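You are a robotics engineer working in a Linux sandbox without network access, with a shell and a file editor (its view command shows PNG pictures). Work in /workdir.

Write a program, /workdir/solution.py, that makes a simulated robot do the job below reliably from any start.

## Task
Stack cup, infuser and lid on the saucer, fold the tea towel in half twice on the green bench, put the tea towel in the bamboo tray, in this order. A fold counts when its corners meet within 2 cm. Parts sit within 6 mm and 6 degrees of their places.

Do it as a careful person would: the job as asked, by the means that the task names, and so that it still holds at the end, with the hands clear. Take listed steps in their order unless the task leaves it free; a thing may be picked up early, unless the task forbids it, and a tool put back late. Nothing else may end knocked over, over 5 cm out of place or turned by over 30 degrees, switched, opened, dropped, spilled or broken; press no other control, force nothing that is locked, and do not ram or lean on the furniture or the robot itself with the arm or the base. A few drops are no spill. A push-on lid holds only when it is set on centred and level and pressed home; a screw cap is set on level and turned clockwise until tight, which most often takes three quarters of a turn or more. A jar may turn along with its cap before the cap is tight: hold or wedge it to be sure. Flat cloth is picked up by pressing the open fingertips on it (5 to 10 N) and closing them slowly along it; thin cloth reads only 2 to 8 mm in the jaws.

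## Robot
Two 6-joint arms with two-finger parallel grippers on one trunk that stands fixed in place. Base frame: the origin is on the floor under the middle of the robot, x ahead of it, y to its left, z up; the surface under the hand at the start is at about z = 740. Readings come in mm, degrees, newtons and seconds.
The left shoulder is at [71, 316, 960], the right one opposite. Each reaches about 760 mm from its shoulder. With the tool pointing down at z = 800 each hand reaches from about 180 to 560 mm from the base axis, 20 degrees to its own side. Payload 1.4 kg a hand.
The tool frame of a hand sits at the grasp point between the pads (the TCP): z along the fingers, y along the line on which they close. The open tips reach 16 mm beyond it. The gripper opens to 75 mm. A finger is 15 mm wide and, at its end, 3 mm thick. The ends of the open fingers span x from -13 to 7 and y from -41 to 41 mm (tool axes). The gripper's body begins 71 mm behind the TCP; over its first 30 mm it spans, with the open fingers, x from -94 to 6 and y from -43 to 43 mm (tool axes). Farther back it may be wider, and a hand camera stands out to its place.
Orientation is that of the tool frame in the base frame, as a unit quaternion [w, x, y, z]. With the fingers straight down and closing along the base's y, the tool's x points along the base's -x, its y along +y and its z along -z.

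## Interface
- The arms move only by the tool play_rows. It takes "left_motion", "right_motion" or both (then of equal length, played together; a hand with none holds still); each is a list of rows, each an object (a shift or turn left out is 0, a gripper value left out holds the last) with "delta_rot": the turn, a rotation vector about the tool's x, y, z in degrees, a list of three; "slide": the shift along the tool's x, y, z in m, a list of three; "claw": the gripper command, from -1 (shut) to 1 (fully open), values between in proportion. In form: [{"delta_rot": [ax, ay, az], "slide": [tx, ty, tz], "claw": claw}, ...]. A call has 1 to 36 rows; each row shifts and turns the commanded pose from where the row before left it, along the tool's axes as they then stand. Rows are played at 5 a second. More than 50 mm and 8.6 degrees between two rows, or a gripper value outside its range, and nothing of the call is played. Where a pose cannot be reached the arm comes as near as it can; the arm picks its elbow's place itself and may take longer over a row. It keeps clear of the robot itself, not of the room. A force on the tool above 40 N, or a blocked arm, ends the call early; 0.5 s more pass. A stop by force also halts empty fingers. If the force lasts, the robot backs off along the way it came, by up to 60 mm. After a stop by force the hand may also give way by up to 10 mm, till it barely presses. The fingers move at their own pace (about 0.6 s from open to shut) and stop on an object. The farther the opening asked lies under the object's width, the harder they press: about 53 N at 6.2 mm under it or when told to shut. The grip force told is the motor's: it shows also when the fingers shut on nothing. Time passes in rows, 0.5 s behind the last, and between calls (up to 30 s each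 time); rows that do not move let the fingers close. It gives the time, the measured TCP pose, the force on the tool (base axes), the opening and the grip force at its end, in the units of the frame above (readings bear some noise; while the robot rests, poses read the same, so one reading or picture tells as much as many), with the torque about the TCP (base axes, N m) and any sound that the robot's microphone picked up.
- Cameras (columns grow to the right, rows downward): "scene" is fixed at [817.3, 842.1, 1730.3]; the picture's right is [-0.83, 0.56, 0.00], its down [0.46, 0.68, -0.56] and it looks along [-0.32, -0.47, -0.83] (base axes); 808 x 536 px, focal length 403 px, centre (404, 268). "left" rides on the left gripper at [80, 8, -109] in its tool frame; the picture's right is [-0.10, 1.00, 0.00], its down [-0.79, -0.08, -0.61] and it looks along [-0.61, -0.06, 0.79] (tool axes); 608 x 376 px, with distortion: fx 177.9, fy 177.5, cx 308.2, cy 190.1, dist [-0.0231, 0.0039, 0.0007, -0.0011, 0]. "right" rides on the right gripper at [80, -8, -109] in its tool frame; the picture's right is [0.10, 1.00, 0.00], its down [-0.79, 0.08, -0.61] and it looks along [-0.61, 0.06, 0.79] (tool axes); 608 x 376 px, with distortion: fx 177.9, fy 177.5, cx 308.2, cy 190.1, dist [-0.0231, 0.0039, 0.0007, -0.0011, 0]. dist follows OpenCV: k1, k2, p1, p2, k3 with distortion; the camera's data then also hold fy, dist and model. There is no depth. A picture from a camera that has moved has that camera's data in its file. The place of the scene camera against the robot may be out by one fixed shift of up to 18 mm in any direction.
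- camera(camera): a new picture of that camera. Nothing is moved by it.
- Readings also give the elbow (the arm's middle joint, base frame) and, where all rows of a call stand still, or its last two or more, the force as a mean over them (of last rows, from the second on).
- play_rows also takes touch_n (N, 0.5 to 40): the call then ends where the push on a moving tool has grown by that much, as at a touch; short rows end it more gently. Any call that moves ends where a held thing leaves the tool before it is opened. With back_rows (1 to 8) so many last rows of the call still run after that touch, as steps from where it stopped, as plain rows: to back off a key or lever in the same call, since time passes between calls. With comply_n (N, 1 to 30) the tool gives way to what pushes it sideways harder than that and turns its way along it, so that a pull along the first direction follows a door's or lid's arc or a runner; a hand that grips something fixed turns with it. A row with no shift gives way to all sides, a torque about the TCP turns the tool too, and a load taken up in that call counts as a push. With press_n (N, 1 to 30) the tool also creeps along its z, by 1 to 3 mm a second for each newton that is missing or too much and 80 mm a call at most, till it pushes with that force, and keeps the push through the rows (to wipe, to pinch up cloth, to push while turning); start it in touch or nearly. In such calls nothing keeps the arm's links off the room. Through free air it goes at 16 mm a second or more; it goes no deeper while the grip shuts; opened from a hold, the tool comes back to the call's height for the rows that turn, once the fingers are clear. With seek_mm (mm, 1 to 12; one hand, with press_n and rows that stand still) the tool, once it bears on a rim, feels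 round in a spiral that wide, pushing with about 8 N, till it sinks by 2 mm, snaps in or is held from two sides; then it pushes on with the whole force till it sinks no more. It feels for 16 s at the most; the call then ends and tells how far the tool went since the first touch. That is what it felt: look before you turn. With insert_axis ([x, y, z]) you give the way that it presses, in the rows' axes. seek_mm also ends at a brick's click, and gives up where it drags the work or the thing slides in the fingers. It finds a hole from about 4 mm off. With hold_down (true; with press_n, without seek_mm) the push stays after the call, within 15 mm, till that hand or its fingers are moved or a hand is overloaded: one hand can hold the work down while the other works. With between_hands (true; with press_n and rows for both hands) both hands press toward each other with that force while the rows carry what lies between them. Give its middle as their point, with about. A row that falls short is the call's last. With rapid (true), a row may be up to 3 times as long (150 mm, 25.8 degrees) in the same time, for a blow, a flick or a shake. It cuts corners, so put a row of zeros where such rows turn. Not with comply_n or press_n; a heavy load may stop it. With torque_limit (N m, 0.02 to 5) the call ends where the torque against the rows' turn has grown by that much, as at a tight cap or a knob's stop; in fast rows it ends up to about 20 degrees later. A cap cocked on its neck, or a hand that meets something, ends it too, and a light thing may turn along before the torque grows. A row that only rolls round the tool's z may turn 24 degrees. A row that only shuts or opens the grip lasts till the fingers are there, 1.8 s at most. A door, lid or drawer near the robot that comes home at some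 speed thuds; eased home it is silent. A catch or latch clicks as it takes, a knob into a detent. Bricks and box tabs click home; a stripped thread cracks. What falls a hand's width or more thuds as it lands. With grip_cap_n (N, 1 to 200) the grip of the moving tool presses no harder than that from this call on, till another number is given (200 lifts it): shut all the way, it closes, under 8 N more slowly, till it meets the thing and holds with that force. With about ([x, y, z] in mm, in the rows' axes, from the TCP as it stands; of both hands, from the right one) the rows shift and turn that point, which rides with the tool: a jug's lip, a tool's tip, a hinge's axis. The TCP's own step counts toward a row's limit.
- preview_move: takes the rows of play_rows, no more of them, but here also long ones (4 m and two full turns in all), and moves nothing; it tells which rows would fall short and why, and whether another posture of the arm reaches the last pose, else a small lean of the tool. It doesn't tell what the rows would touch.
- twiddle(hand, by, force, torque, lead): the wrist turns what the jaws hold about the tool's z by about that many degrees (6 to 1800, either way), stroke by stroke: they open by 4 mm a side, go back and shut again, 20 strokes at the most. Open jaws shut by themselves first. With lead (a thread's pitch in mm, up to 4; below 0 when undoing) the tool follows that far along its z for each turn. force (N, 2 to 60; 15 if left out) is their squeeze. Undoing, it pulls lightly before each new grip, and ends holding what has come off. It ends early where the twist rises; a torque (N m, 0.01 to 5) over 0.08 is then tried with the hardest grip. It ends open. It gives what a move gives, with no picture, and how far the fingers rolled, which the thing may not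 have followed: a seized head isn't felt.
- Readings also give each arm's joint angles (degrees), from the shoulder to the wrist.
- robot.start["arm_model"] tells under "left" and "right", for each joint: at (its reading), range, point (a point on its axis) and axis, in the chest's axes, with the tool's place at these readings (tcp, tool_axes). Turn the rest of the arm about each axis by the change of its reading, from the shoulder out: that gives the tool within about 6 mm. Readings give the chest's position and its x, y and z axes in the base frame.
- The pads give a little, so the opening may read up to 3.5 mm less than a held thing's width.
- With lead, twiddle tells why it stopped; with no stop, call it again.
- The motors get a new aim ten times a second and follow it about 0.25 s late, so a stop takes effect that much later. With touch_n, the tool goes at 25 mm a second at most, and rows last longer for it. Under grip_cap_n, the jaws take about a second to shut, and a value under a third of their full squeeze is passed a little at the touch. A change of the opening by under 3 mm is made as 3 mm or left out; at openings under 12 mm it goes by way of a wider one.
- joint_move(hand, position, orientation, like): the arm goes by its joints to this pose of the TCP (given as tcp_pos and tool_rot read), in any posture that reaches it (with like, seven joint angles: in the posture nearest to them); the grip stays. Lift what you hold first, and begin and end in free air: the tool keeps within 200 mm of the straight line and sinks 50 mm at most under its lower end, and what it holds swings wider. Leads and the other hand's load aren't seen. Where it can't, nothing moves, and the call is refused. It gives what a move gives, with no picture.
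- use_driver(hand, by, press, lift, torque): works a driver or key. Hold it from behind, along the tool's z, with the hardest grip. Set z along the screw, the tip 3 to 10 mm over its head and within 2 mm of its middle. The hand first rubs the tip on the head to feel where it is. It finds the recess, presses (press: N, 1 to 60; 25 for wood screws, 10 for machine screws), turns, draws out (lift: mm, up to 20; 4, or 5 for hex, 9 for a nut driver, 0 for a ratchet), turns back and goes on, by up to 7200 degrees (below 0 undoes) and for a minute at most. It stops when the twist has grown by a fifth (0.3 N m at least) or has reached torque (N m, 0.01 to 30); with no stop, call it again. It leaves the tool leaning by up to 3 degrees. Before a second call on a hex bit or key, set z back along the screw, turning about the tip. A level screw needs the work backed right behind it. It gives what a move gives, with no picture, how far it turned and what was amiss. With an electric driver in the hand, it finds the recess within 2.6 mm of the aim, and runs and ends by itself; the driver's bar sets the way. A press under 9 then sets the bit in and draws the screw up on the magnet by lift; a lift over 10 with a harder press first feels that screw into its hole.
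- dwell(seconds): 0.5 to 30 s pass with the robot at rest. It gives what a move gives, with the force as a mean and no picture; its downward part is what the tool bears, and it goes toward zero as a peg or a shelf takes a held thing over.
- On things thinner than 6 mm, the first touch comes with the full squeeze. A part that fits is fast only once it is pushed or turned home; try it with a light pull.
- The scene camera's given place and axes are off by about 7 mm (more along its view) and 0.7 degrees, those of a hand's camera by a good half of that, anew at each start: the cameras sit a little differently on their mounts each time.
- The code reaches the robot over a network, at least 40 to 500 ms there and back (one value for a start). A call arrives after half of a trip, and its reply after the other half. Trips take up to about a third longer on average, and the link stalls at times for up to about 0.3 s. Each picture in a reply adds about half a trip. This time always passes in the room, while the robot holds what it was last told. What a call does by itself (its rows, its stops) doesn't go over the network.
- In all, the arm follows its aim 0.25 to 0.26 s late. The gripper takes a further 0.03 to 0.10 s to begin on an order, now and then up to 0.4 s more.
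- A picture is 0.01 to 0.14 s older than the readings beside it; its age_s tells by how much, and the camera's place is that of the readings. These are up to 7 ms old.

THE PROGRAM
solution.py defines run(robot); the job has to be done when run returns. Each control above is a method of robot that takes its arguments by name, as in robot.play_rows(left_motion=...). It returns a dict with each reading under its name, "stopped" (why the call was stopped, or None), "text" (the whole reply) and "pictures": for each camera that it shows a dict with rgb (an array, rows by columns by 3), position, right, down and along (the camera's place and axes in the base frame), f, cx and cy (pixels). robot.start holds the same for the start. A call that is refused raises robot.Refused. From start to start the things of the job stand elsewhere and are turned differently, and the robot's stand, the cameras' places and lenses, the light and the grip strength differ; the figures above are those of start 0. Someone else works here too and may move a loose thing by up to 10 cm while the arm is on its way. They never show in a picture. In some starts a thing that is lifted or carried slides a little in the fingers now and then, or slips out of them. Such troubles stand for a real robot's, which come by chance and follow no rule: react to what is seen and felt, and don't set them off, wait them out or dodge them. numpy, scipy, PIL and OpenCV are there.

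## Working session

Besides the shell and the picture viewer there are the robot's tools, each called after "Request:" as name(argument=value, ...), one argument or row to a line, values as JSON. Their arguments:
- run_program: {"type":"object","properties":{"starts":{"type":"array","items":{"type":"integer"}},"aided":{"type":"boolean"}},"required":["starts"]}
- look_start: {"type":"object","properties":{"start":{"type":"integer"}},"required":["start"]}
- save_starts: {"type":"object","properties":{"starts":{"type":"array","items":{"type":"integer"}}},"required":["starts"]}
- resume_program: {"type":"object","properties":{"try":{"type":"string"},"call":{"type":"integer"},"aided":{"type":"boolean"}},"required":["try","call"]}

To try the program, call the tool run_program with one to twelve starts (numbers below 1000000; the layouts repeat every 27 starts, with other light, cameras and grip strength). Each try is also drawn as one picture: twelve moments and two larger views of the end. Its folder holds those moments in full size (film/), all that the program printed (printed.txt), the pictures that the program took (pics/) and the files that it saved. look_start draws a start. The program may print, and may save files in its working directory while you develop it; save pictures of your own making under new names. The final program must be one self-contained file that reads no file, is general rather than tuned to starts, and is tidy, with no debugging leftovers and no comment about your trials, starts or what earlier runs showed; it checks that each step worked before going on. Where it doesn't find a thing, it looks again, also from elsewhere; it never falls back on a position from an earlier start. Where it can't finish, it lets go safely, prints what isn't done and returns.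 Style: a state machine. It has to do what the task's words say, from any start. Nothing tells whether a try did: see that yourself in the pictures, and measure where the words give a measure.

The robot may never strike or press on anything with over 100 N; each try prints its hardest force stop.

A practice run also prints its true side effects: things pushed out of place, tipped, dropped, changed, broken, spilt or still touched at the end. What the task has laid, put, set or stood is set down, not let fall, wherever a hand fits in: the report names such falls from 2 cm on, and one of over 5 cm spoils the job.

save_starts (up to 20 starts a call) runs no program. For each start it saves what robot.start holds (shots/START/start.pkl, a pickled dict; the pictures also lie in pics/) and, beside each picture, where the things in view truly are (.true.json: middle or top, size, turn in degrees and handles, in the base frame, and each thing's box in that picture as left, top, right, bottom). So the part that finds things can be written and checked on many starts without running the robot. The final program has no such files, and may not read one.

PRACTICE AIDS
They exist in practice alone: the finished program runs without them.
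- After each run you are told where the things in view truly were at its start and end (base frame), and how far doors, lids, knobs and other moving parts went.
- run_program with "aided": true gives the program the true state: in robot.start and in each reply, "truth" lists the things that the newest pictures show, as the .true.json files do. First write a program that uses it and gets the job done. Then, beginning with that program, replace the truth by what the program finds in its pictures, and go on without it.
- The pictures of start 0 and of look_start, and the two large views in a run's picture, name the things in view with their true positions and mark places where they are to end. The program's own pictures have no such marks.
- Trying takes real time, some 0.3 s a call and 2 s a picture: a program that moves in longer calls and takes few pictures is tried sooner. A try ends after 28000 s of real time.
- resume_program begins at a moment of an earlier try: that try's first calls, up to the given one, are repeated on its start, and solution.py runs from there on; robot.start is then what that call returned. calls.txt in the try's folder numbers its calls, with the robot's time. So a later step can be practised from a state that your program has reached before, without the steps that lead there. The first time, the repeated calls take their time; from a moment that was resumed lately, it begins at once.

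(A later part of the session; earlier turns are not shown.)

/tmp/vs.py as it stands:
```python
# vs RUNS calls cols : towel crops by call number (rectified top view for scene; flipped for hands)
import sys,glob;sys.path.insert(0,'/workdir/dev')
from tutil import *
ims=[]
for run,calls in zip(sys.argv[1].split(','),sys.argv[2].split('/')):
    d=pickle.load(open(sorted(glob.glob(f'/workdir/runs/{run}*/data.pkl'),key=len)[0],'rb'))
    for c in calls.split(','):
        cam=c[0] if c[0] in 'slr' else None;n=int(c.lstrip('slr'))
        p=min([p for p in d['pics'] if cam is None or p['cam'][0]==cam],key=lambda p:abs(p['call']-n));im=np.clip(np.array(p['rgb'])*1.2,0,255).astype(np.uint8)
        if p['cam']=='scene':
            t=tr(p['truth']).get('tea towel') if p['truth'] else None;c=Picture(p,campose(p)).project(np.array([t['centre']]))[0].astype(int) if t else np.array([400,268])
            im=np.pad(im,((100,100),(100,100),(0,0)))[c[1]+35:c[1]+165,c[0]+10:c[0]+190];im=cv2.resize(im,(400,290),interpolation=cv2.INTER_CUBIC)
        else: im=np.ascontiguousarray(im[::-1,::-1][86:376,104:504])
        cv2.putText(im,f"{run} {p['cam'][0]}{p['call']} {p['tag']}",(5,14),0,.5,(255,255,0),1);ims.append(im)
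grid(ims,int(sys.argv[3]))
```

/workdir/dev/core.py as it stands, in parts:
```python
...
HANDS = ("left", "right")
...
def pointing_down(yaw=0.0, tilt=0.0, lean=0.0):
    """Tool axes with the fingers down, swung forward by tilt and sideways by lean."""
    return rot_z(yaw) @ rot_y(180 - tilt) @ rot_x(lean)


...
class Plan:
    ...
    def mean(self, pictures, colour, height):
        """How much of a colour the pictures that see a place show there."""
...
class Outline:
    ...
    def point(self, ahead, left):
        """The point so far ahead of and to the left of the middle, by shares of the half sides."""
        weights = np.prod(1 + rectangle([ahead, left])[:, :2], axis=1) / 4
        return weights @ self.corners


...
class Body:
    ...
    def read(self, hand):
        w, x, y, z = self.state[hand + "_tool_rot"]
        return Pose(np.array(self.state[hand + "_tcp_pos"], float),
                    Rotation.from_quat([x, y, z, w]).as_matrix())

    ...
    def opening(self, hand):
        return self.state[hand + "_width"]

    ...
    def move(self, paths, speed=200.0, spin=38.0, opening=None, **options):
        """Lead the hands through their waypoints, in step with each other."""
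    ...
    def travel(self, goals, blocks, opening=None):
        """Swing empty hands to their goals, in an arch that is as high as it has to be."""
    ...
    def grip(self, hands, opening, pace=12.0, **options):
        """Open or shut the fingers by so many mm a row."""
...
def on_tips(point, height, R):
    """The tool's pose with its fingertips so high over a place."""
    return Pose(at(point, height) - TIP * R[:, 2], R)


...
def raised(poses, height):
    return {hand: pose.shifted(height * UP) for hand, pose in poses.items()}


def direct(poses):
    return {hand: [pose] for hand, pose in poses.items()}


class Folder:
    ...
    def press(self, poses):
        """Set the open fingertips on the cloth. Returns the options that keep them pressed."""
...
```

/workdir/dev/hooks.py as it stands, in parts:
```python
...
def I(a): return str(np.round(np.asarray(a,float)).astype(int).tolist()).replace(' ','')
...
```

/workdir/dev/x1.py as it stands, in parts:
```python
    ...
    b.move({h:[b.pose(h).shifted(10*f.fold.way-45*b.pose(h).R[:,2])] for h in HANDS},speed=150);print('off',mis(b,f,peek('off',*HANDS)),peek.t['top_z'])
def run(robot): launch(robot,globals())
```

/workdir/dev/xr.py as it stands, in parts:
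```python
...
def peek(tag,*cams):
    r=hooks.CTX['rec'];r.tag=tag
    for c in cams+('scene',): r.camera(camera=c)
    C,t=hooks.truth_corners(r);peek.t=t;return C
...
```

Request:
run_program(
  starts=[17,5,4,11],
  aided=true,
)

```text
start 17: the program ran to its end; ended at 51 s after 43 calls; force stops 0; side effects: tea towel is still touched; picture: runs/053_start17/film.png
truly, at the start (base frame, mm): saucer middle [460.0, 343.0, 748.0], turned -80.0 degrees; infuser cup middle [242.0, 377.0, 776.0], turned 62.0 degrees; steel infuser middle [599.0, 383.0, 769.0], turned 141.0 degrees; cup lid middle [731.0, 358.0, 755.0], turned 56.0 degrees; tea towel middle [378.0, -3.0, 741.0], its own corners [[230.0, -234.0, 741.0], [540.0, -228.0, 741.0], [529.0, 230.0, 741.0], [215.0, 221.0, 743.0]], 99% lying open; green bench top [545.0, 0.0, 740.0], turned -90.0 degrees; linen tray top [395.0, -370.0, 745.0], turned -90.0 degrees; bamboo tray middle [395.0, -370.0, 755.0], turned -90.0 degrees
truly, at the end (base frame, mm): saucer middle [460.0, 343.0, 748.0], turned -80.0 degrees; infuser cup middle [242.0, 377.0, 776.0], turned 62.0 degrees; steel infuser middle [599.0, 383.0, 769.0], turned 141.0 degrees; cup lid middle [731.0, 358.0, 755.0], turned 56.0 degrees; tea towel middle [442.0, 67.0, 759.0], its own corners [[276.0, 150.0, 741.0], [591.0, 171.0, 741.0], [601.0, 174.0, 743.0], [286.0, 175.0, 743.0]], 42% lying open; green bench top [545.0, 0.0, 740.0], turned -90.0 degrees; linen tray top [395.0, -370.0, 745.0], turned -90.0 degrees; bamboo tray middle [395.0, -370.0, 755.0], turned -90.0 degrees
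[41 44] PINCHED [1.8,1.8] [-1.7,2.9]
Traceback (most recent call last):
  File "solution.py", line 25, in run
    f.lay(again(f.pinch));f.survey();note('FOLDED',f.towel,hooks.state(r))
    ~~~~~^^^^^^^^^^^^^^^^
  File "/workdir/dev/core.py", line 1566, in lay
    body.lead({hand: path[3:-2] for hand, path in paths.items()}, speed=120)
    ~~~~~~~~~^^^^^^^^^^^^^^^^^^^^^^^^^^^^^^^^^^^^^^^^^^^^^^^^^^^^^^^^^^^^^^^
  File "/workdir/dev/core.py", line 994, in lead
    raise Trouble(f"the arm stopped ({stopped})")
core.Trouble: the arm stopped (out of reach)

start 5: the program ran to its end; ended at 184 s after 126 calls; force stops 0; side effects: none; picture: runs/053_start5/film.png
truly, at the start (base frame, mm): saucer middle [473.0, 415.0, 748.0], turned -103.0 degrees; infuser cup middle [319.0, 376.0, 776.0], turned 65.0 degrees; steel infuser middle [652.0, 495.0, 769.0], turned -136.0 degrees; cup lid middle [688.0, 261.0, 755.0], turned -98.0 degrees; tea towel middle [427.0, 63.0, 741.0], its own corners [[295.0, -177.0, 741.0], [604.0, -150.0, 741.0], [561.0, 306.0, 741.0], [249.0, 275.0, 743.0]], 99% lying open; green bench top [595.0, 50.0, 740.0], turned -90.0 degrees; linen tray top [445.0, -320.0, 745.0], turned -90.0 degrees; bamboo tray middle [445.0, -320.0, 755.0], turned -90.0 degrees
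truly, at the end (base frame, mm): saucer middle [473.0, 415.0, 748.0], turned -103.0 degrees; infuser cup middle [319.0, 376.0, 776.0], turned 65.0 degrees; steel infuser middle [652.0, 495.0, 769.0], turned -136.0 degrees; cup lid middle [688.0, 261.0, 755.0], turned -98.0 degrees; tea towel middle [380.0, -36.0, 750.0], its own corners [[218.0, -84.0, 738.0], [355.0, 40.0, 741.0], [338.0, 111.0, 741.0], [351.0, 83.0, 745.0]], 35% lying open; green bench top [595.0, 50.0, 740.0], turned -90.0 degrees; linen tray top [445.0, -320.0, 745.0], turned -90.0 degrees; bamboo tray middle [445.0, -320.0, 755.0], turned -90.0 degrees
[41 62] PINCHED [4.4,1.9] [-10.1,2.2]
[51 82] FOLDED [468,-13] yaw -4.8 d[321,326] w[229,227]  || HALF [-7,-2,-4] [-5,-3,-2] at [[324,113],[639,81]] top 765.0
[67 103] PINCHED [2.2,2.2] [0.5,2.0]
[69 114] TROUBLE the pinch did not take the towel
[88 141] PINCHED [3.7,6.3] [8.1,-7.0]
[98 165] FOLDED [380,-23] yaw -28.7 d[164,208] w[252,322]  || [[221,-85,738],[359,39,741],[342,110,741],[355,82,745]] top 776.0
[104 165] TROUBLE no free way for the arm
[115 172] TROUBLE no free way for the arm
[126 178] TROUBLE no free way for the arm
Traceback (most recent call last):
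  File "solution.py", line 26, in run
    f.put_in_tray(*again(f.bite));f.look()
                   ~~~~~^^^^^^^^
  File "solution.py", line 9, in again
    try: return step()
                ~~~~^^
  File "/workdir/dev/core.py", line 1590, in bite
    body.travel({"left": aside, hand: self.bite_pose(inner, out, R, BITE + 16).shifted(75 * UP)},
    ~~~~~~~~~~~^^^^^^^^^^^^^^^^^^^^^^^^^^^^^^^^^^^^^^^^^^^^^^^^^^^^^^^^^^^^^^^^^^^^^^^^^^^^^^^^^^
  File "/workdir/dev/core.py", line 1018, in travel
    raise Trouble("no free way for the arm")
core.Trouble: no free way for the arm

start 4: the program ran to its end; ended at 25 s after 36 calls; force stops 0; side effects: none; picture: runs/053_start4/film.png
truly, at the start (base frame, mm): saucer middle [438.0, 134.0, 748.0], turned 90.0 degrees; infuser cup middle [281.0, 247.0, 776.0], turned 86.0 degrees; steel infuser middle [660.0, 63.0, 769.0], turned 37.0 degrees; cup lid middle [560.0, 215.0, 755.0], turned -119.0 degrees; tea towel middle [385.0, -203.0, 741.0], its own corners [[236.0, -434.0, 741.0], [547.0, -428.0, 741.0], [536.0, 30.0, 741.0], [222.0, 21.0, 743.0]], 98% lying open; green bench top [545.0, -200.0, 740.0], turned -90.0 degrees; linen tray top [395.0, -570.0, 745.0], turned -90.0 degrees
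truly, at the end (base frame, mm): saucer middle [438.0, 134.0, 748.0], turned 90.0 degrees; infuser cup middle [281.0, 247.0, 776.0], turned 86.0 degrees; steel infuser middle [660.0, 63.0, 769.0], turned 37.0 degrees; cup lid middle [560.0, 215.0, 755.0], turned -119.0 degrees; tea towel middle [468.0, -212.0, 741.0], its own corners [[323.0, -444.0, 741.0], [637.0, -429.0, 741.0], [615.0, 20.0, 741.0], [303.0, 10.0, 743.0]], 99% lying open; green bench top [545.0, -200.0, 740.0], turned -90.0 degrees; linen tray top [395.0, -570.0, 745.0], turned -90.0 degrees; bamboo tray middle [395.0, -570.0, 755.0], turned -90.0 degrees
[24 19] REFUSED -0.78
[24 19] TROUBLE the hands can't get at the towel's middle
[30 21] REFUSED -0.78
[30 21] TROUBLE the hands can't get at the towel's middle
[36 24] REFUSED -0.78
[36 24] TROUBLE the hands can't get at the towel's middle
Traceback (most recent call last):
  File "solution.py", line 25, in run
    f.lay(again(f.pinch));f.survey();note('FOLDED',f.towel,hooks.state(r))
          ~~~~~^^^^^^^^^
  File "solution.py", line 9, in again
    try: return step()
                ~~~~^^
  File "/workdir/dev/core.py", line 1535, in pinch
    pinches, poses, hovers = self.plan_fold()
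                             ~~~~~~~~~~~~~~^^
  File "/workdir/dev/core.py", line 1530, in plan_fold
    raise Trouble("the hands can't get at the towel's middle")
core.Trouble: the hands can't get at the towel's middle

start 11: the program ran to its end; ended at 56 s after 52 calls; force stops 0; side effects: none; picture: runs/053_start11/film.png
truly, at the start (base frame, mm): saucer middle [363.0, 295.0, 748.0], turned -97.0 degrees; infuser cup middle [215.0, 260.0, 776.0], turned 90.0 degrees; steel infuser middle [627.0, 168.0, 769.0], turned -136.0 degrees; cup lid middle [457.0, 450.0, 755.0], turned -42.0 degrees; tea towel middle [336.0, -20.0, 741.0], its own corners [[184.0, -249.0, 741.0], [495.0, -247.0, 741.0], [490.0, 211.0, 741.0], [176.0, 206.0, 743.0]], 99% lying open; green bench top [495.0, -50.0, 740.0], turned -90.0 degrees; linen tray top [345.0, -420.0, 745.0], turned -90.0 degrees; bamboo tray middle [345.0, -420.0, 755.0], turned -90.0 degrees
truly, at the end (base frame, mm): saucer middle [363.0, 295.0, 748.0], turned -97.0 degrees; steel infuser middle [636.0, 171.0, 769.0], turned -131.0 degrees; cup lid middle [457.0, 450.0, 755.0], turned -42.0 degrees; tea towel middle [459.0, 2.0, 741.0], its own corners [[297.0, 105.0, 741.0], [612.0, 116.0, 741.0], [616.0, 116.0, 743.0], [300.0, 110.0, 744.0]], 52% lying open; green bench top [495.0, -50.0, 740.0], turned -90.0 degrees; linen tray top [345.0, -420.0, 745.0], turned -90.0 degrees; bamboo tray middle [345.0, -420.0, 755.0], turned -90.0 degrees
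[41 42] PINCHED [2.2,2.2] [-0.3,2.8]
Traceback (most recent call last):
  File "solution.py", line 25, in run
    f.lay(again(f.pinch));f.survey();note('FOLDED',f.towel,hooks.state(r))
                          ~~~~~~~~^^
  File "/workdir/dev/core.py", line 1394, in survey
    self.body.travel(goals, self.blocks(), PINCH_OPENING)
    ~~~~~~~~~~~~~~~~^^^^^^^^^^^^^^^^^^^^^^^^^^^^^^^^^^^^^
  File "/workdir/dev/core.py", line 1018, in travel
    raise Trouble("no free way for the arm")
core.Trouble: no free way for the arm
```

```bash
cd /workdir; cat > /tmp/tx.py <<'EOF'
import sys,pickle,glob
d=pickle.load(open(sorted(glob.glob(f'/workdir/runs/{sys.argv[1]}*/data.pkl'),key=len)[0],'rb'))
for i,l in enumerate(d['log']):
    if l and (l[2].get('stopped') or 'short' in l[2]['text'] or 'out of reach' in l[2]['text']) or l and str(i+1) in sys.argv[2:]: print(i+1,l[0],l[3],l[2].get('stopped'),[x[:420] for x in l[2]['text'].split('\n') if 'short' in x or 'reach' in x or str(i+1) in sys.argv[2:]])
EOF
for r in 17 4 11 5; do echo == $r; python3 /tmp/tx.py 053_start$r | head -8; done; grep -v "skew\|tray" runs/053_start5/notes.txt | cut -c1-220 | sed -n 1,32p
python3 /tmp/vs.py 053_start5 l39,r40,s41,l56,r57,s58,l65,r66,s67 3
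```

```text
== 17
43 play_rows top None ['left hand out of reach, approached as far as the arm can: row 11 (row 11: the arm would meet the other arm; short by 22.0 mm and 2.0 degrees)']
== 4
24 preview_move plan None ["left hand would fall short: row 14, 15, 16 (row 14: the arm would meet the robot's body; short by 68.0 mm and 11.0 degrees; no clear posture reaches the last pose from here; it does with the tool turned by [-8.0, 9.0, -9.0] degrees about the base axes)"]
30 preview_move plan None ["left hand would fall short: row 14, 15, 16 (row 14: the arm would meet the robot's body; short by 70.0 mm and 7.0 degrees; no clear posture reaches the last pose from here; it does with the tool turned by [-8.0, 9.0, -9.0] degrees about the base axes)"]
36 preview_move plan None ["left hand would fall short: row 14, 15, 16 (row 14: the arm would meet the robot's body; short by 63.0 mm and 10.0 degrees; no clear posture reaches the last pose from here; it does with the tool turned by [-9.0, 9.0, -9.0] degrees about the base axes)"]
== 11
47 preview_move down None ['left hand would fall short: row 3, 4, 5 (row 3: the arm would meet the other arm; short by 27.0 mm and 3.0 degrees; another posture of the arm reaches the last pose)']
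48 preview_move down None ['left hand would fall short: row 2, 3, 4 (row 2: the arm would meet the other arm; short by 21.0 mm and 1.0 degrees; another posture of the arm reaches the last pose)']
49 preview_move down None ['left hand would fall short: row 2, 3, 4, 5, 6 (row 2: the arm would meet the other arm; short by 43.0 mm and 2.0 degrees; another posture of the arm reaches the last pose)']
50 preview_move down None ['left hand would fall short: row 1, 2, 3, 4, 5 (row 1: the arm would meet the other arm; short by 14.0 mm and 1.0 degrees; another posture of the arm reaches the last pose)']
51 preview_move down None ['left hand would fall short: row 1, 2, 3, 4 (row 1: the arm would meet the other arm; short by 19.0 mm and 2.0 degrees; another posture of the arm reaches the last pose)']
52 preview_move down None ['left hand would fall short: row 1, 2, 3 (row 1: the arm would meet the other arm; short by 93.0 mm and 9.0 degrees; another posture of the arm reaches the last pose)']
== 5
46 play_rows down None ["right hand out of reach, approached as far as the arm can: row 2 (row 2: the arm would meet the robot's body; short by 19.0 mm and 0.0 degrees)"]
93 play_rows down None ['right hand out of reach, approached as far as the arm can: row 3 (row 3: joint 4 at its end (1 is at the shoulder); short by 6.0 mm and 0.0 degrees)']
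99 preview_move FOLDED None ['right hand would fall short: row 8, 12 (row 8: joint 4 at its end (1 is at the shoulder); short by 22.0 mm and 1.0 degrees; no clear posture reaches the last pose from here; it does with the tool turned by [15.0, 2.0, 0.0] degrees about the base axes)']
100 preview_move FOLDED None ['right hand would fall short: row 6, 12 (row 6: joint 4 at its end (1 is at the shoulder); short by 11.0 mm and 1.0 degrees; no clear posture reaches the last pose from here; it does with the tool turned by [15.0, 2.0, 0.0] degrees about the base axes)']
101 preview_move FOLDED None ['right hand would fall short: row 5, 6, 7, 8, 9, 10, 11, 12 (row 5: joint 4 at its end (1 is at the shoulder); short by 20.0 mm and 1.0 degrees; no clear posture reaches the last pose from here; it does with the tool turned by [15.0, 2.0, 0.0] degrees about the base axes)']
102 preview_move FOLDED None ['right hand would fall short: row 4, 5, 6, 7, 8, 9, 10, 11, 12 (row 4: joint 4 at its end (1 is at the shoulder); short by 23.0 mm and 2.0 degrees; no clear posture reaches the last pose from here; it does with the tool turned by [15.0, 2.0, 0.0] degrees about the base axes)']
103 preview_move FOLDED None ['right hand would fall short: row 3, 7, 9, 10, 11, 12 (row 3: joint 4 at its end (1 is at the shoulder); short by 13.0 mm and 2.0 degrees; no clear posture reaches the last pose from here; it does with the tool turned by [15.0, 2.0, 0.0] degrees about the base axes)']
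104 preview_move FOLDED None ['right hand would fall short: row 9, 10, 11, 12 (row 9: joint 4 at its end (1 is at the shoulder); short by 10.0 mm and 1.0 degrees; no clear posture reaches the last pose from here; it does with the tool turned by [15.0, 2.0, 0.0] degrees about the base axes)']
[10 9] towel [431,62] yaw 5.6 d[310,310] w[459,459] || err [[0,-4],[-1,1],[-1,2],[3,1]] top 752.0
[10 9] slide [25.5,0.0,0.0] 30
[18 22] pressed [5.6,-1.7,2.9] [5.1,2.0,3.1]
[19 24] slid [32.3,-2.2,3.0] [32.0,4.5,3.1]
[25 29] towel [460,65] yaw 4.9 d[317,318] w[454,444] || err [[-4,0],[-2,2],[0,0],[-3,-1]] top 743.0
[25 29] laying [0.0,0.0,0.0,4.1,0.0,12.9,0.0,8.4,0.0,0.0,0.0,0.0,0.0,0.0,0.0,0.0,2.0,0.0]
[25 29] plan -0.78 [0.0,7.0] 1.52 5.71 -24.82
[25 29] laying [0.0,0.0,0.0,0.0,0.0,2.0,0.0,0.0,0.0,0.0,6.2,0.0,12.9,0.0,15.2,0.0,20.0,0.0]
[25 29] plan 0.78 [0.0,0.0] 3.13 5.71 -18.81
[31 35] towel [460,63] yaw 5.1 d[318,315] w[455,448] || err [[-4,-3],[-1,0],[-2,1],[-2,-3]] top 743.0
[31 35] aim left [583.2,74.9,740.0] [0.5,-0.1,0.0]
[31 35] aim right [337.4,51.7,740.0] [0.2,-0.1,0.0]
[37 45] pressed [3.4,0.1,3.5] [-0.6,-2.0,3.1]
[41 62] PINCHED [4.4,1.9] [-10.1,2.2] [469,62] yaw 2.8 d[318,319] w[421,401] || err [[-3,-5],[-2,1],[-2,3],[-4,-1]] top 757.0
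[41 62] laying [0.0,0.0,0.0,0.0,0.0,2.0,0.0,0.0,0.0,0.0,6.2,0.0,12.9,0.0,15.2,0.0,20.0,0.0]
[42 68] top [3.3,1.9]
[44 74] down [584.7,-108.5,750.4] [331.5,-102.3,746.1]
[51 82] towel [468,-13] yaw -4.8 d[321,326] w[229,227] || HALF [-7,-2,-4] [-5,-3,-2] at [[324,113],[639,81]] top 765.0
[51 82] FOLDED [468,-13] yaw -4.8 d[321,326] w[229,227]  || HALF [-7,-2,-4] [-5,-3,-2] at [[324,113],[639,81]] top 765.0
[51 82] laying [0.0,0.0,0.0,0.0,0.0,0.0,0.0,0.0,0.0,0.0,0.0,0.0,2.0,2.0,2.0,4.1,6.2,6.2]
[51 82] plan 0 [0.0,0.0] 1.26 42.20 56.93
[57 88] towel [469,-14] yaw -5.7 d[325,330] w[233,219] || HALF [-7,-2,-4] [-5,-3,-2] at [[325,113],[639,80]] top 765.0
[57 88] aim left [475.7,63.0,740.0] [-0.3,-0.8,0.0]
[57 88] aim right [461.7,-102.1,740.0] [0.1,-0.0,0.0]
[63 99] pressed [-0.6,-0.4,4.4] [-0.1,0.4,4.1]
[67 103] PINCHED [2.2,2.2] [0.5,2.0] [470,-12] yaw -5.0 d[290,291] w[221,222] || HALF [-23,-1,-4] [1,-2,-1] at [[360,110],[619,87]] top 769.0
[69 114] TROUBLE the pinch did not take the towel
[74 118] towel [463,-12] yaw -2.3 d[305,314] w[225,228] || HALF [-22,-3,-3] [0,-3,-2] at [[333,107],[620,90]] top 757.0
[74 118] laying [0.0,0.0,0.0,0.0,0.0,0.0,0.0,0.0,0.0,0.0,0.0,0.0,2.0,2.0,2.0,4.1,6.2,6.2]
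[74 118] plan 0 [0.0,0.0] 1.26 42.20 55.58
[80 124] towel [463,-12] yaw -2.8 d[309,316] w[225,220] || HALF [-22,-3,-3] [0,-3,-2] at [[334,107],[620,90]] top 757.0
[80 124] aim left [466.4,63.8,740.0] [0.7,-0.8,0.0]
```

View /tmp/a.png

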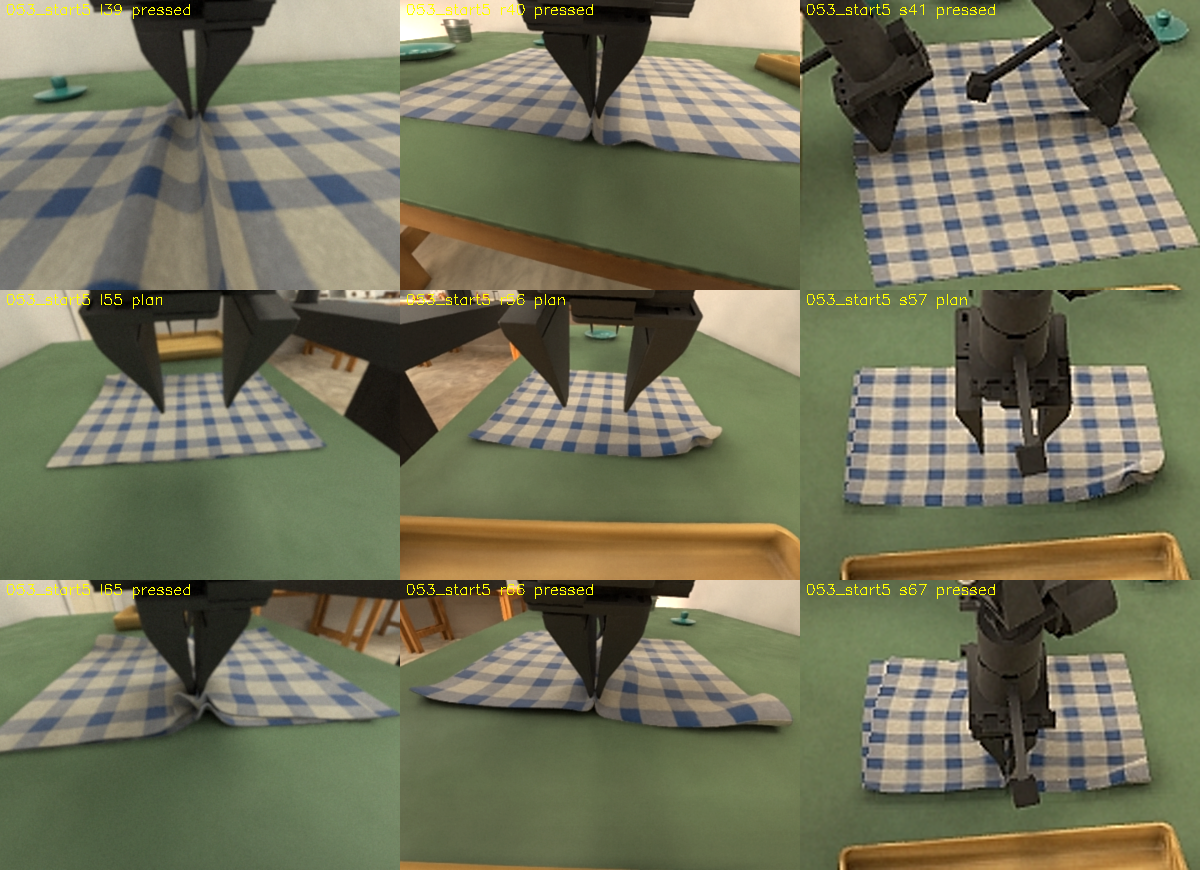

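```bash
cd /workdir
python3 - <<'EOF'
p='/workdir/dev/x1.py';s=open(p).read()
s=s.replace("def run(robot)",'''def pinchx(b,f,W=48,F=7,pace=10,ino=35,ins=25,tilt=22,dx=0,wig=0):
    core.PRESS=F;C0=peek('before');o=f.towel;wd=o.widths.mean()
    P={'left':on_tips(o.point(0,1-2*ino/wd)+dx*o.ahead,0,pointing_down(o.yaw-90,tilt)),'right':on_tips(o.point(0,2*ins/wd-1)+dx*o.ahead,0,pointing_down(o.yaw+90,tilt))}
    b.move(direct(raised(P,30)),opening=W);pr=f.press(P);b.grip(HANDS,0,pace,**pr);C=peek('pinched',*HANDS)
    print('RESULT w',[b.opening(h) for h in HANDS],'moved bottom',I(((C-C0)@o.ahead)[:2]),'top',I(((C-C0)@o.ahead)[[3,2]]),'was',I((C0[[0,1]]-C0[[3,2]])@o.ahead))
def run(robot)''')
open(p,'w').write(s)
EOF
echo "import sys;sys.path.insert(0,'/workdir/dev')
from x1 import run" > solution.py
cat > dev/queue.txt <<'EOF'
dict(run='053_start5',call=57,do='pinchx',F=20)
dict(run='053_start5',call=57,do='pinchx',F=3,pace=4)
dict(run='053_start5',call=57,do='pinchx',W=58,F=10,ino=15,ins=10)
dict(run='053_start5',call=57,do='pinchx',W=40,F=10)
EOF
```

```text
(no output)
```

Request:
resume_program(
  try="053_start5",
  call=57,
  aided=true,
)

```text
start 5: the program ran to its end; ended at 111 s after 12 calls; force stops 0; side effects: tea towel is still touched; picture: runs/054_start5/film.png
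truly, at the start (base frame, mm): saucer middle [473.0, 415.0, 748.0], turned -103.0 degrees; infuser cup middle [319.0, 376.0, 776.0], turned 65.0 degrees; steel infuser middle [652.0, 495.0, 769.0], turned -136.0 degrees; cup lid middle [688.0, 261.0, 755.0], turned -98.0 degrees; tea towel middle [427.0, 63.0, 741.0], its own corners [[295.0, -177.0, 741.0], [604.0, -150.0, 741.0], [561.0, 306.0, 741.0], [249.0, 275.0, 743.0]], 99% lying open; green bench top [595.0, 50.0, 740.0], turned -90.0 degrees; linen tray top [445.0, -320.0, 745.0], turned -90.0 degrees; bamboo tray middle [445.0, -320.0, 755.0], turned -90.0 degrees
truly, at the end (base frame, mm): infuser cup middle [319.0, 376.0, 776.0], turned 65.0 degrees; steel infuser middle [652.0, 495.0, 769.0], turned -136.0 degrees; cup lid middle [688.0, 261.0, 755.0], turned -98.0 degrees; tea towel middle [471.0, -10.0, 743.0], its own corners [[339.0, 113.0, 741.0], [620.0, 84.0, 742.0], [613.0, 89.0, 743.0], [357.0, 117.0, 744.0]], 44% lying open; green bench top [595.0, 50.0, 740.0], turned -90.0 degrees; linen tray top [445.0, -320.0, 745.0], turned -90.0 degrees; bamboo tray middle [445.0, -320.0, 755.0], turned -90.0 degrees
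VARIANT dict(run='053_start5',call=57,do='pinchx',F=20)
RESULT w [4.4, 2.6] moved bottom [25,-11] top [36,-24] was [-7,-5]
```

Request:
resume_program(
  try="053_start5",
  call=57,
  aided=true,
)

```text
start 5: the program ran to its end; ended at 124 s after 12 calls; force stops 0; side effects: tea towel is still touched; picture: runs/055_start5/film.png
truly, at the start (base frame, mm): saucer middle [473.0, 415.0, 748.0], turned -103.0 degrees; infuser cup middle [319.0, 376.0, 776.0], turned 65.0 degrees; steel infuser middle [652.0, 495.0, 769.0], turned -136.0 degrees; cup lid middle [688.0, 261.0, 755.0], turned -98.0 degrees; tea towel middle [427.0, 63.0, 741.0], its own corners [[295.0, -177.0, 741.0], [604.0, -150.0, 741.0], [561.0, 306.0, 741.0], [249.0, 275.0, 743.0]], 99% lying open; green bench top [595.0, 50.0, 740.0], turned -90.0 degrees; linen tray top [445.0, -320.0, 745.0], turned -90.0 degrees; bamboo tray middle [445.0, -320.0, 755.0], turned -90.0 degrees
truly, at the end (base frame, mm): infuser cup middle [319.0, 376.0, 776.0], turned 65.0 degrees; steel infuser middle [652.0, 495.0, 769.0], turned -136.0 degrees; cup lid middle [688.0, 261.0, 755.0], turned -98.0 degrees; tea towel middle [465.0, -11.0, 743.0], its own corners [[314.0, 104.0, 741.0], [627.0, 80.0, 742.0], [619.0, 86.0, 743.0], [340.0, 113.0, 745.0]], 47% lying open; green bench top [595.0, 50.0, 740.0], turned -90.0 degrees; linen tray top [445.0, -320.0, 745.0], turned -90.0 degrees; bamboo tray middle [445.0, -320.0, 755.0], turned -90.0 degrees
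VARIANT dict(run='053_start5',call=57,do='pinchx',F=3,pace=4)
RESULT w [1.9, 2.2] moved bottom [1,-4] top [19,-17] was [-7,-5]
```

Request:
resume_program(
  try="053_start5",
  call=57,
  aided=true,
)

```text
start 5: the program ran to its end; ended at 111 s after 12 calls; force stops 0; side effects: tea towel is still touched; picture: runs/056_start5/film.png
truly, at the start (base frame, mm): saucer middle [473.0, 415.0, 748.0], turned -103.0 degrees; infuser cup middle [319.0, 376.0, 776.0], turned 65.0 degrees; steel infuser middle [652.0, 495.0, 769.0], turned -136.0 degrees; cup lid middle [688.0, 261.0, 755.0], turned -98.0 degrees; tea towel middle [427.0, 63.0, 741.0], its own corners [[295.0, -177.0, 741.0], [604.0, -150.0, 741.0], [561.0, 306.0, 741.0], [249.0, 275.0, 743.0]], 99% lying open; green bench top [595.0, 50.0, 740.0], turned -90.0 degrees; linen tray top [445.0, -320.0, 745.0], turned -90.0 degrees; bamboo tray middle [445.0, -320.0, 755.0], turned -90.0 degrees
truly, at the end (base frame, mm): infuser cup middle [319.0, 376.0, 776.0], turned 65.0 degrees; steel infuser middle [652.0, 495.0, 769.0], turned -136.0 degrees; cup lid middle [688.0, 261.0, 755.0], turned -98.0 degrees; tea towel middle [465.0, -10.0, 743.0], its own corners [[338.0, 111.0, 741.0], [615.0, 80.0, 742.0], [591.0, 98.0, 741.0], [352.0, 114.0, 745.0]], 44% lying open; green bench top [595.0, 50.0, 740.0], turned -90.0 degrees; linen tray top [445.0, -320.0, 745.0], turned -90.0 degrees; bamboo tray middle [445.0, -320.0, 755.0], turned -90.0 degrees
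VARIANT dict(run='053_start5',call=57,do='pinchx',W=58,F=10,ino=15,ins=10)
RESULT w [4.8, 3.0] moved bottom [24,-16] top [31,-46] was [-7,-5]
```

Request:
resume_program(
  try="053_start5",
  call=57,
  aided=true,
)

```text
start 5: the program ran to its end; ended at 108 s after 13 calls; force stops 0; side effects: tea towel is still touched; picture: runs/057_start5/film.png
truly, at the start (base frame, mm): saucer middle [473.0, 415.0, 748.0], turned -103.0 degrees; infuser cup middle [319.0, 376.0, 776.0], turned 65.0 degrees; steel infuser middle [652.0, 495.0, 769.0], turned -136.0 degrees; cup lid middle [688.0, 261.0, 755.0], turned -98.0 degrees; tea towel middle [427.0, 63.0, 741.0], its own corners [[295.0, -177.0, 741.0], [604.0, -150.0, 741.0], [561.0, 306.0, 741.0], [249.0, 275.0, 743.0]], 99% lying open; green bench top [595.0, 50.0, 740.0], turned -90.0 degrees; linen tray top [445.0, -320.0, 745.0], turned -90.0 degrees; bamboo tray middle [445.0, -320.0, 755.0], turned -90.0 degrees
truly, at the end (base frame, mm): infuser cup middle [319.0, 376.0, 776.0], turned 65.0 degrees; steel infuser middle [652.0, 495.0, 769.0], turned -136.0 degrees; cup lid middle [688.0, 261.0, 755.0], turned -98.0 degrees; tea towel middle [467.0, -11.0, 743.0], its own corners [[318.0, 105.0, 741.0], [625.0, 82.0, 742.0], [619.0, 87.0, 743.0], [340.0, 112.0, 745.0]], 46% lying open; green bench top [595.0, 50.0, 740.0], turned -90.0 degrees; linen tray top [445.0, -320.0, 745.0], turned -90.0 degrees; bamboo tray middle [445.0, -320.0, 755.0], turned -90.0 degrees
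VARIANT dict(run='053_start5',call=57,do='pinchx',W=40,F=10)
RESULT w [1.9, 1.9] moved bottom [5,-6] top [19,-17] was [-7,-5]
```

```bash
cd /workdir; wc -l src/*.py dev/*.py
```

```text
   207 src/a_geometry.py
   382 src/b_pictures.py
   170 src/c_parts.py
    69 src/d_outlines.py
   200 src/e_body.py
   278 src/f_stack.py
   327 src/g_towel.py
     9 dev/build.py
    28 dev/cloth_only.py
  1635 dev/core.py
    46 dev/ev.py
    36 dev/fit2.py
    32 dev/fit3.py
    37 dev/fitk.py
    56 dev/gt.py
    13 dev/gt3.py
    48 dev/hooks.py
    72 dev/lib0.py
    26 dev/rec.py
    36 dev/shape.py
    44 dev/tutil.py
    49 dev/x1.py
    16 dev/x2.py
   116 dev/xp.py
   204 dev/xq.py
    27 dev/xr.py
  4163 total
```

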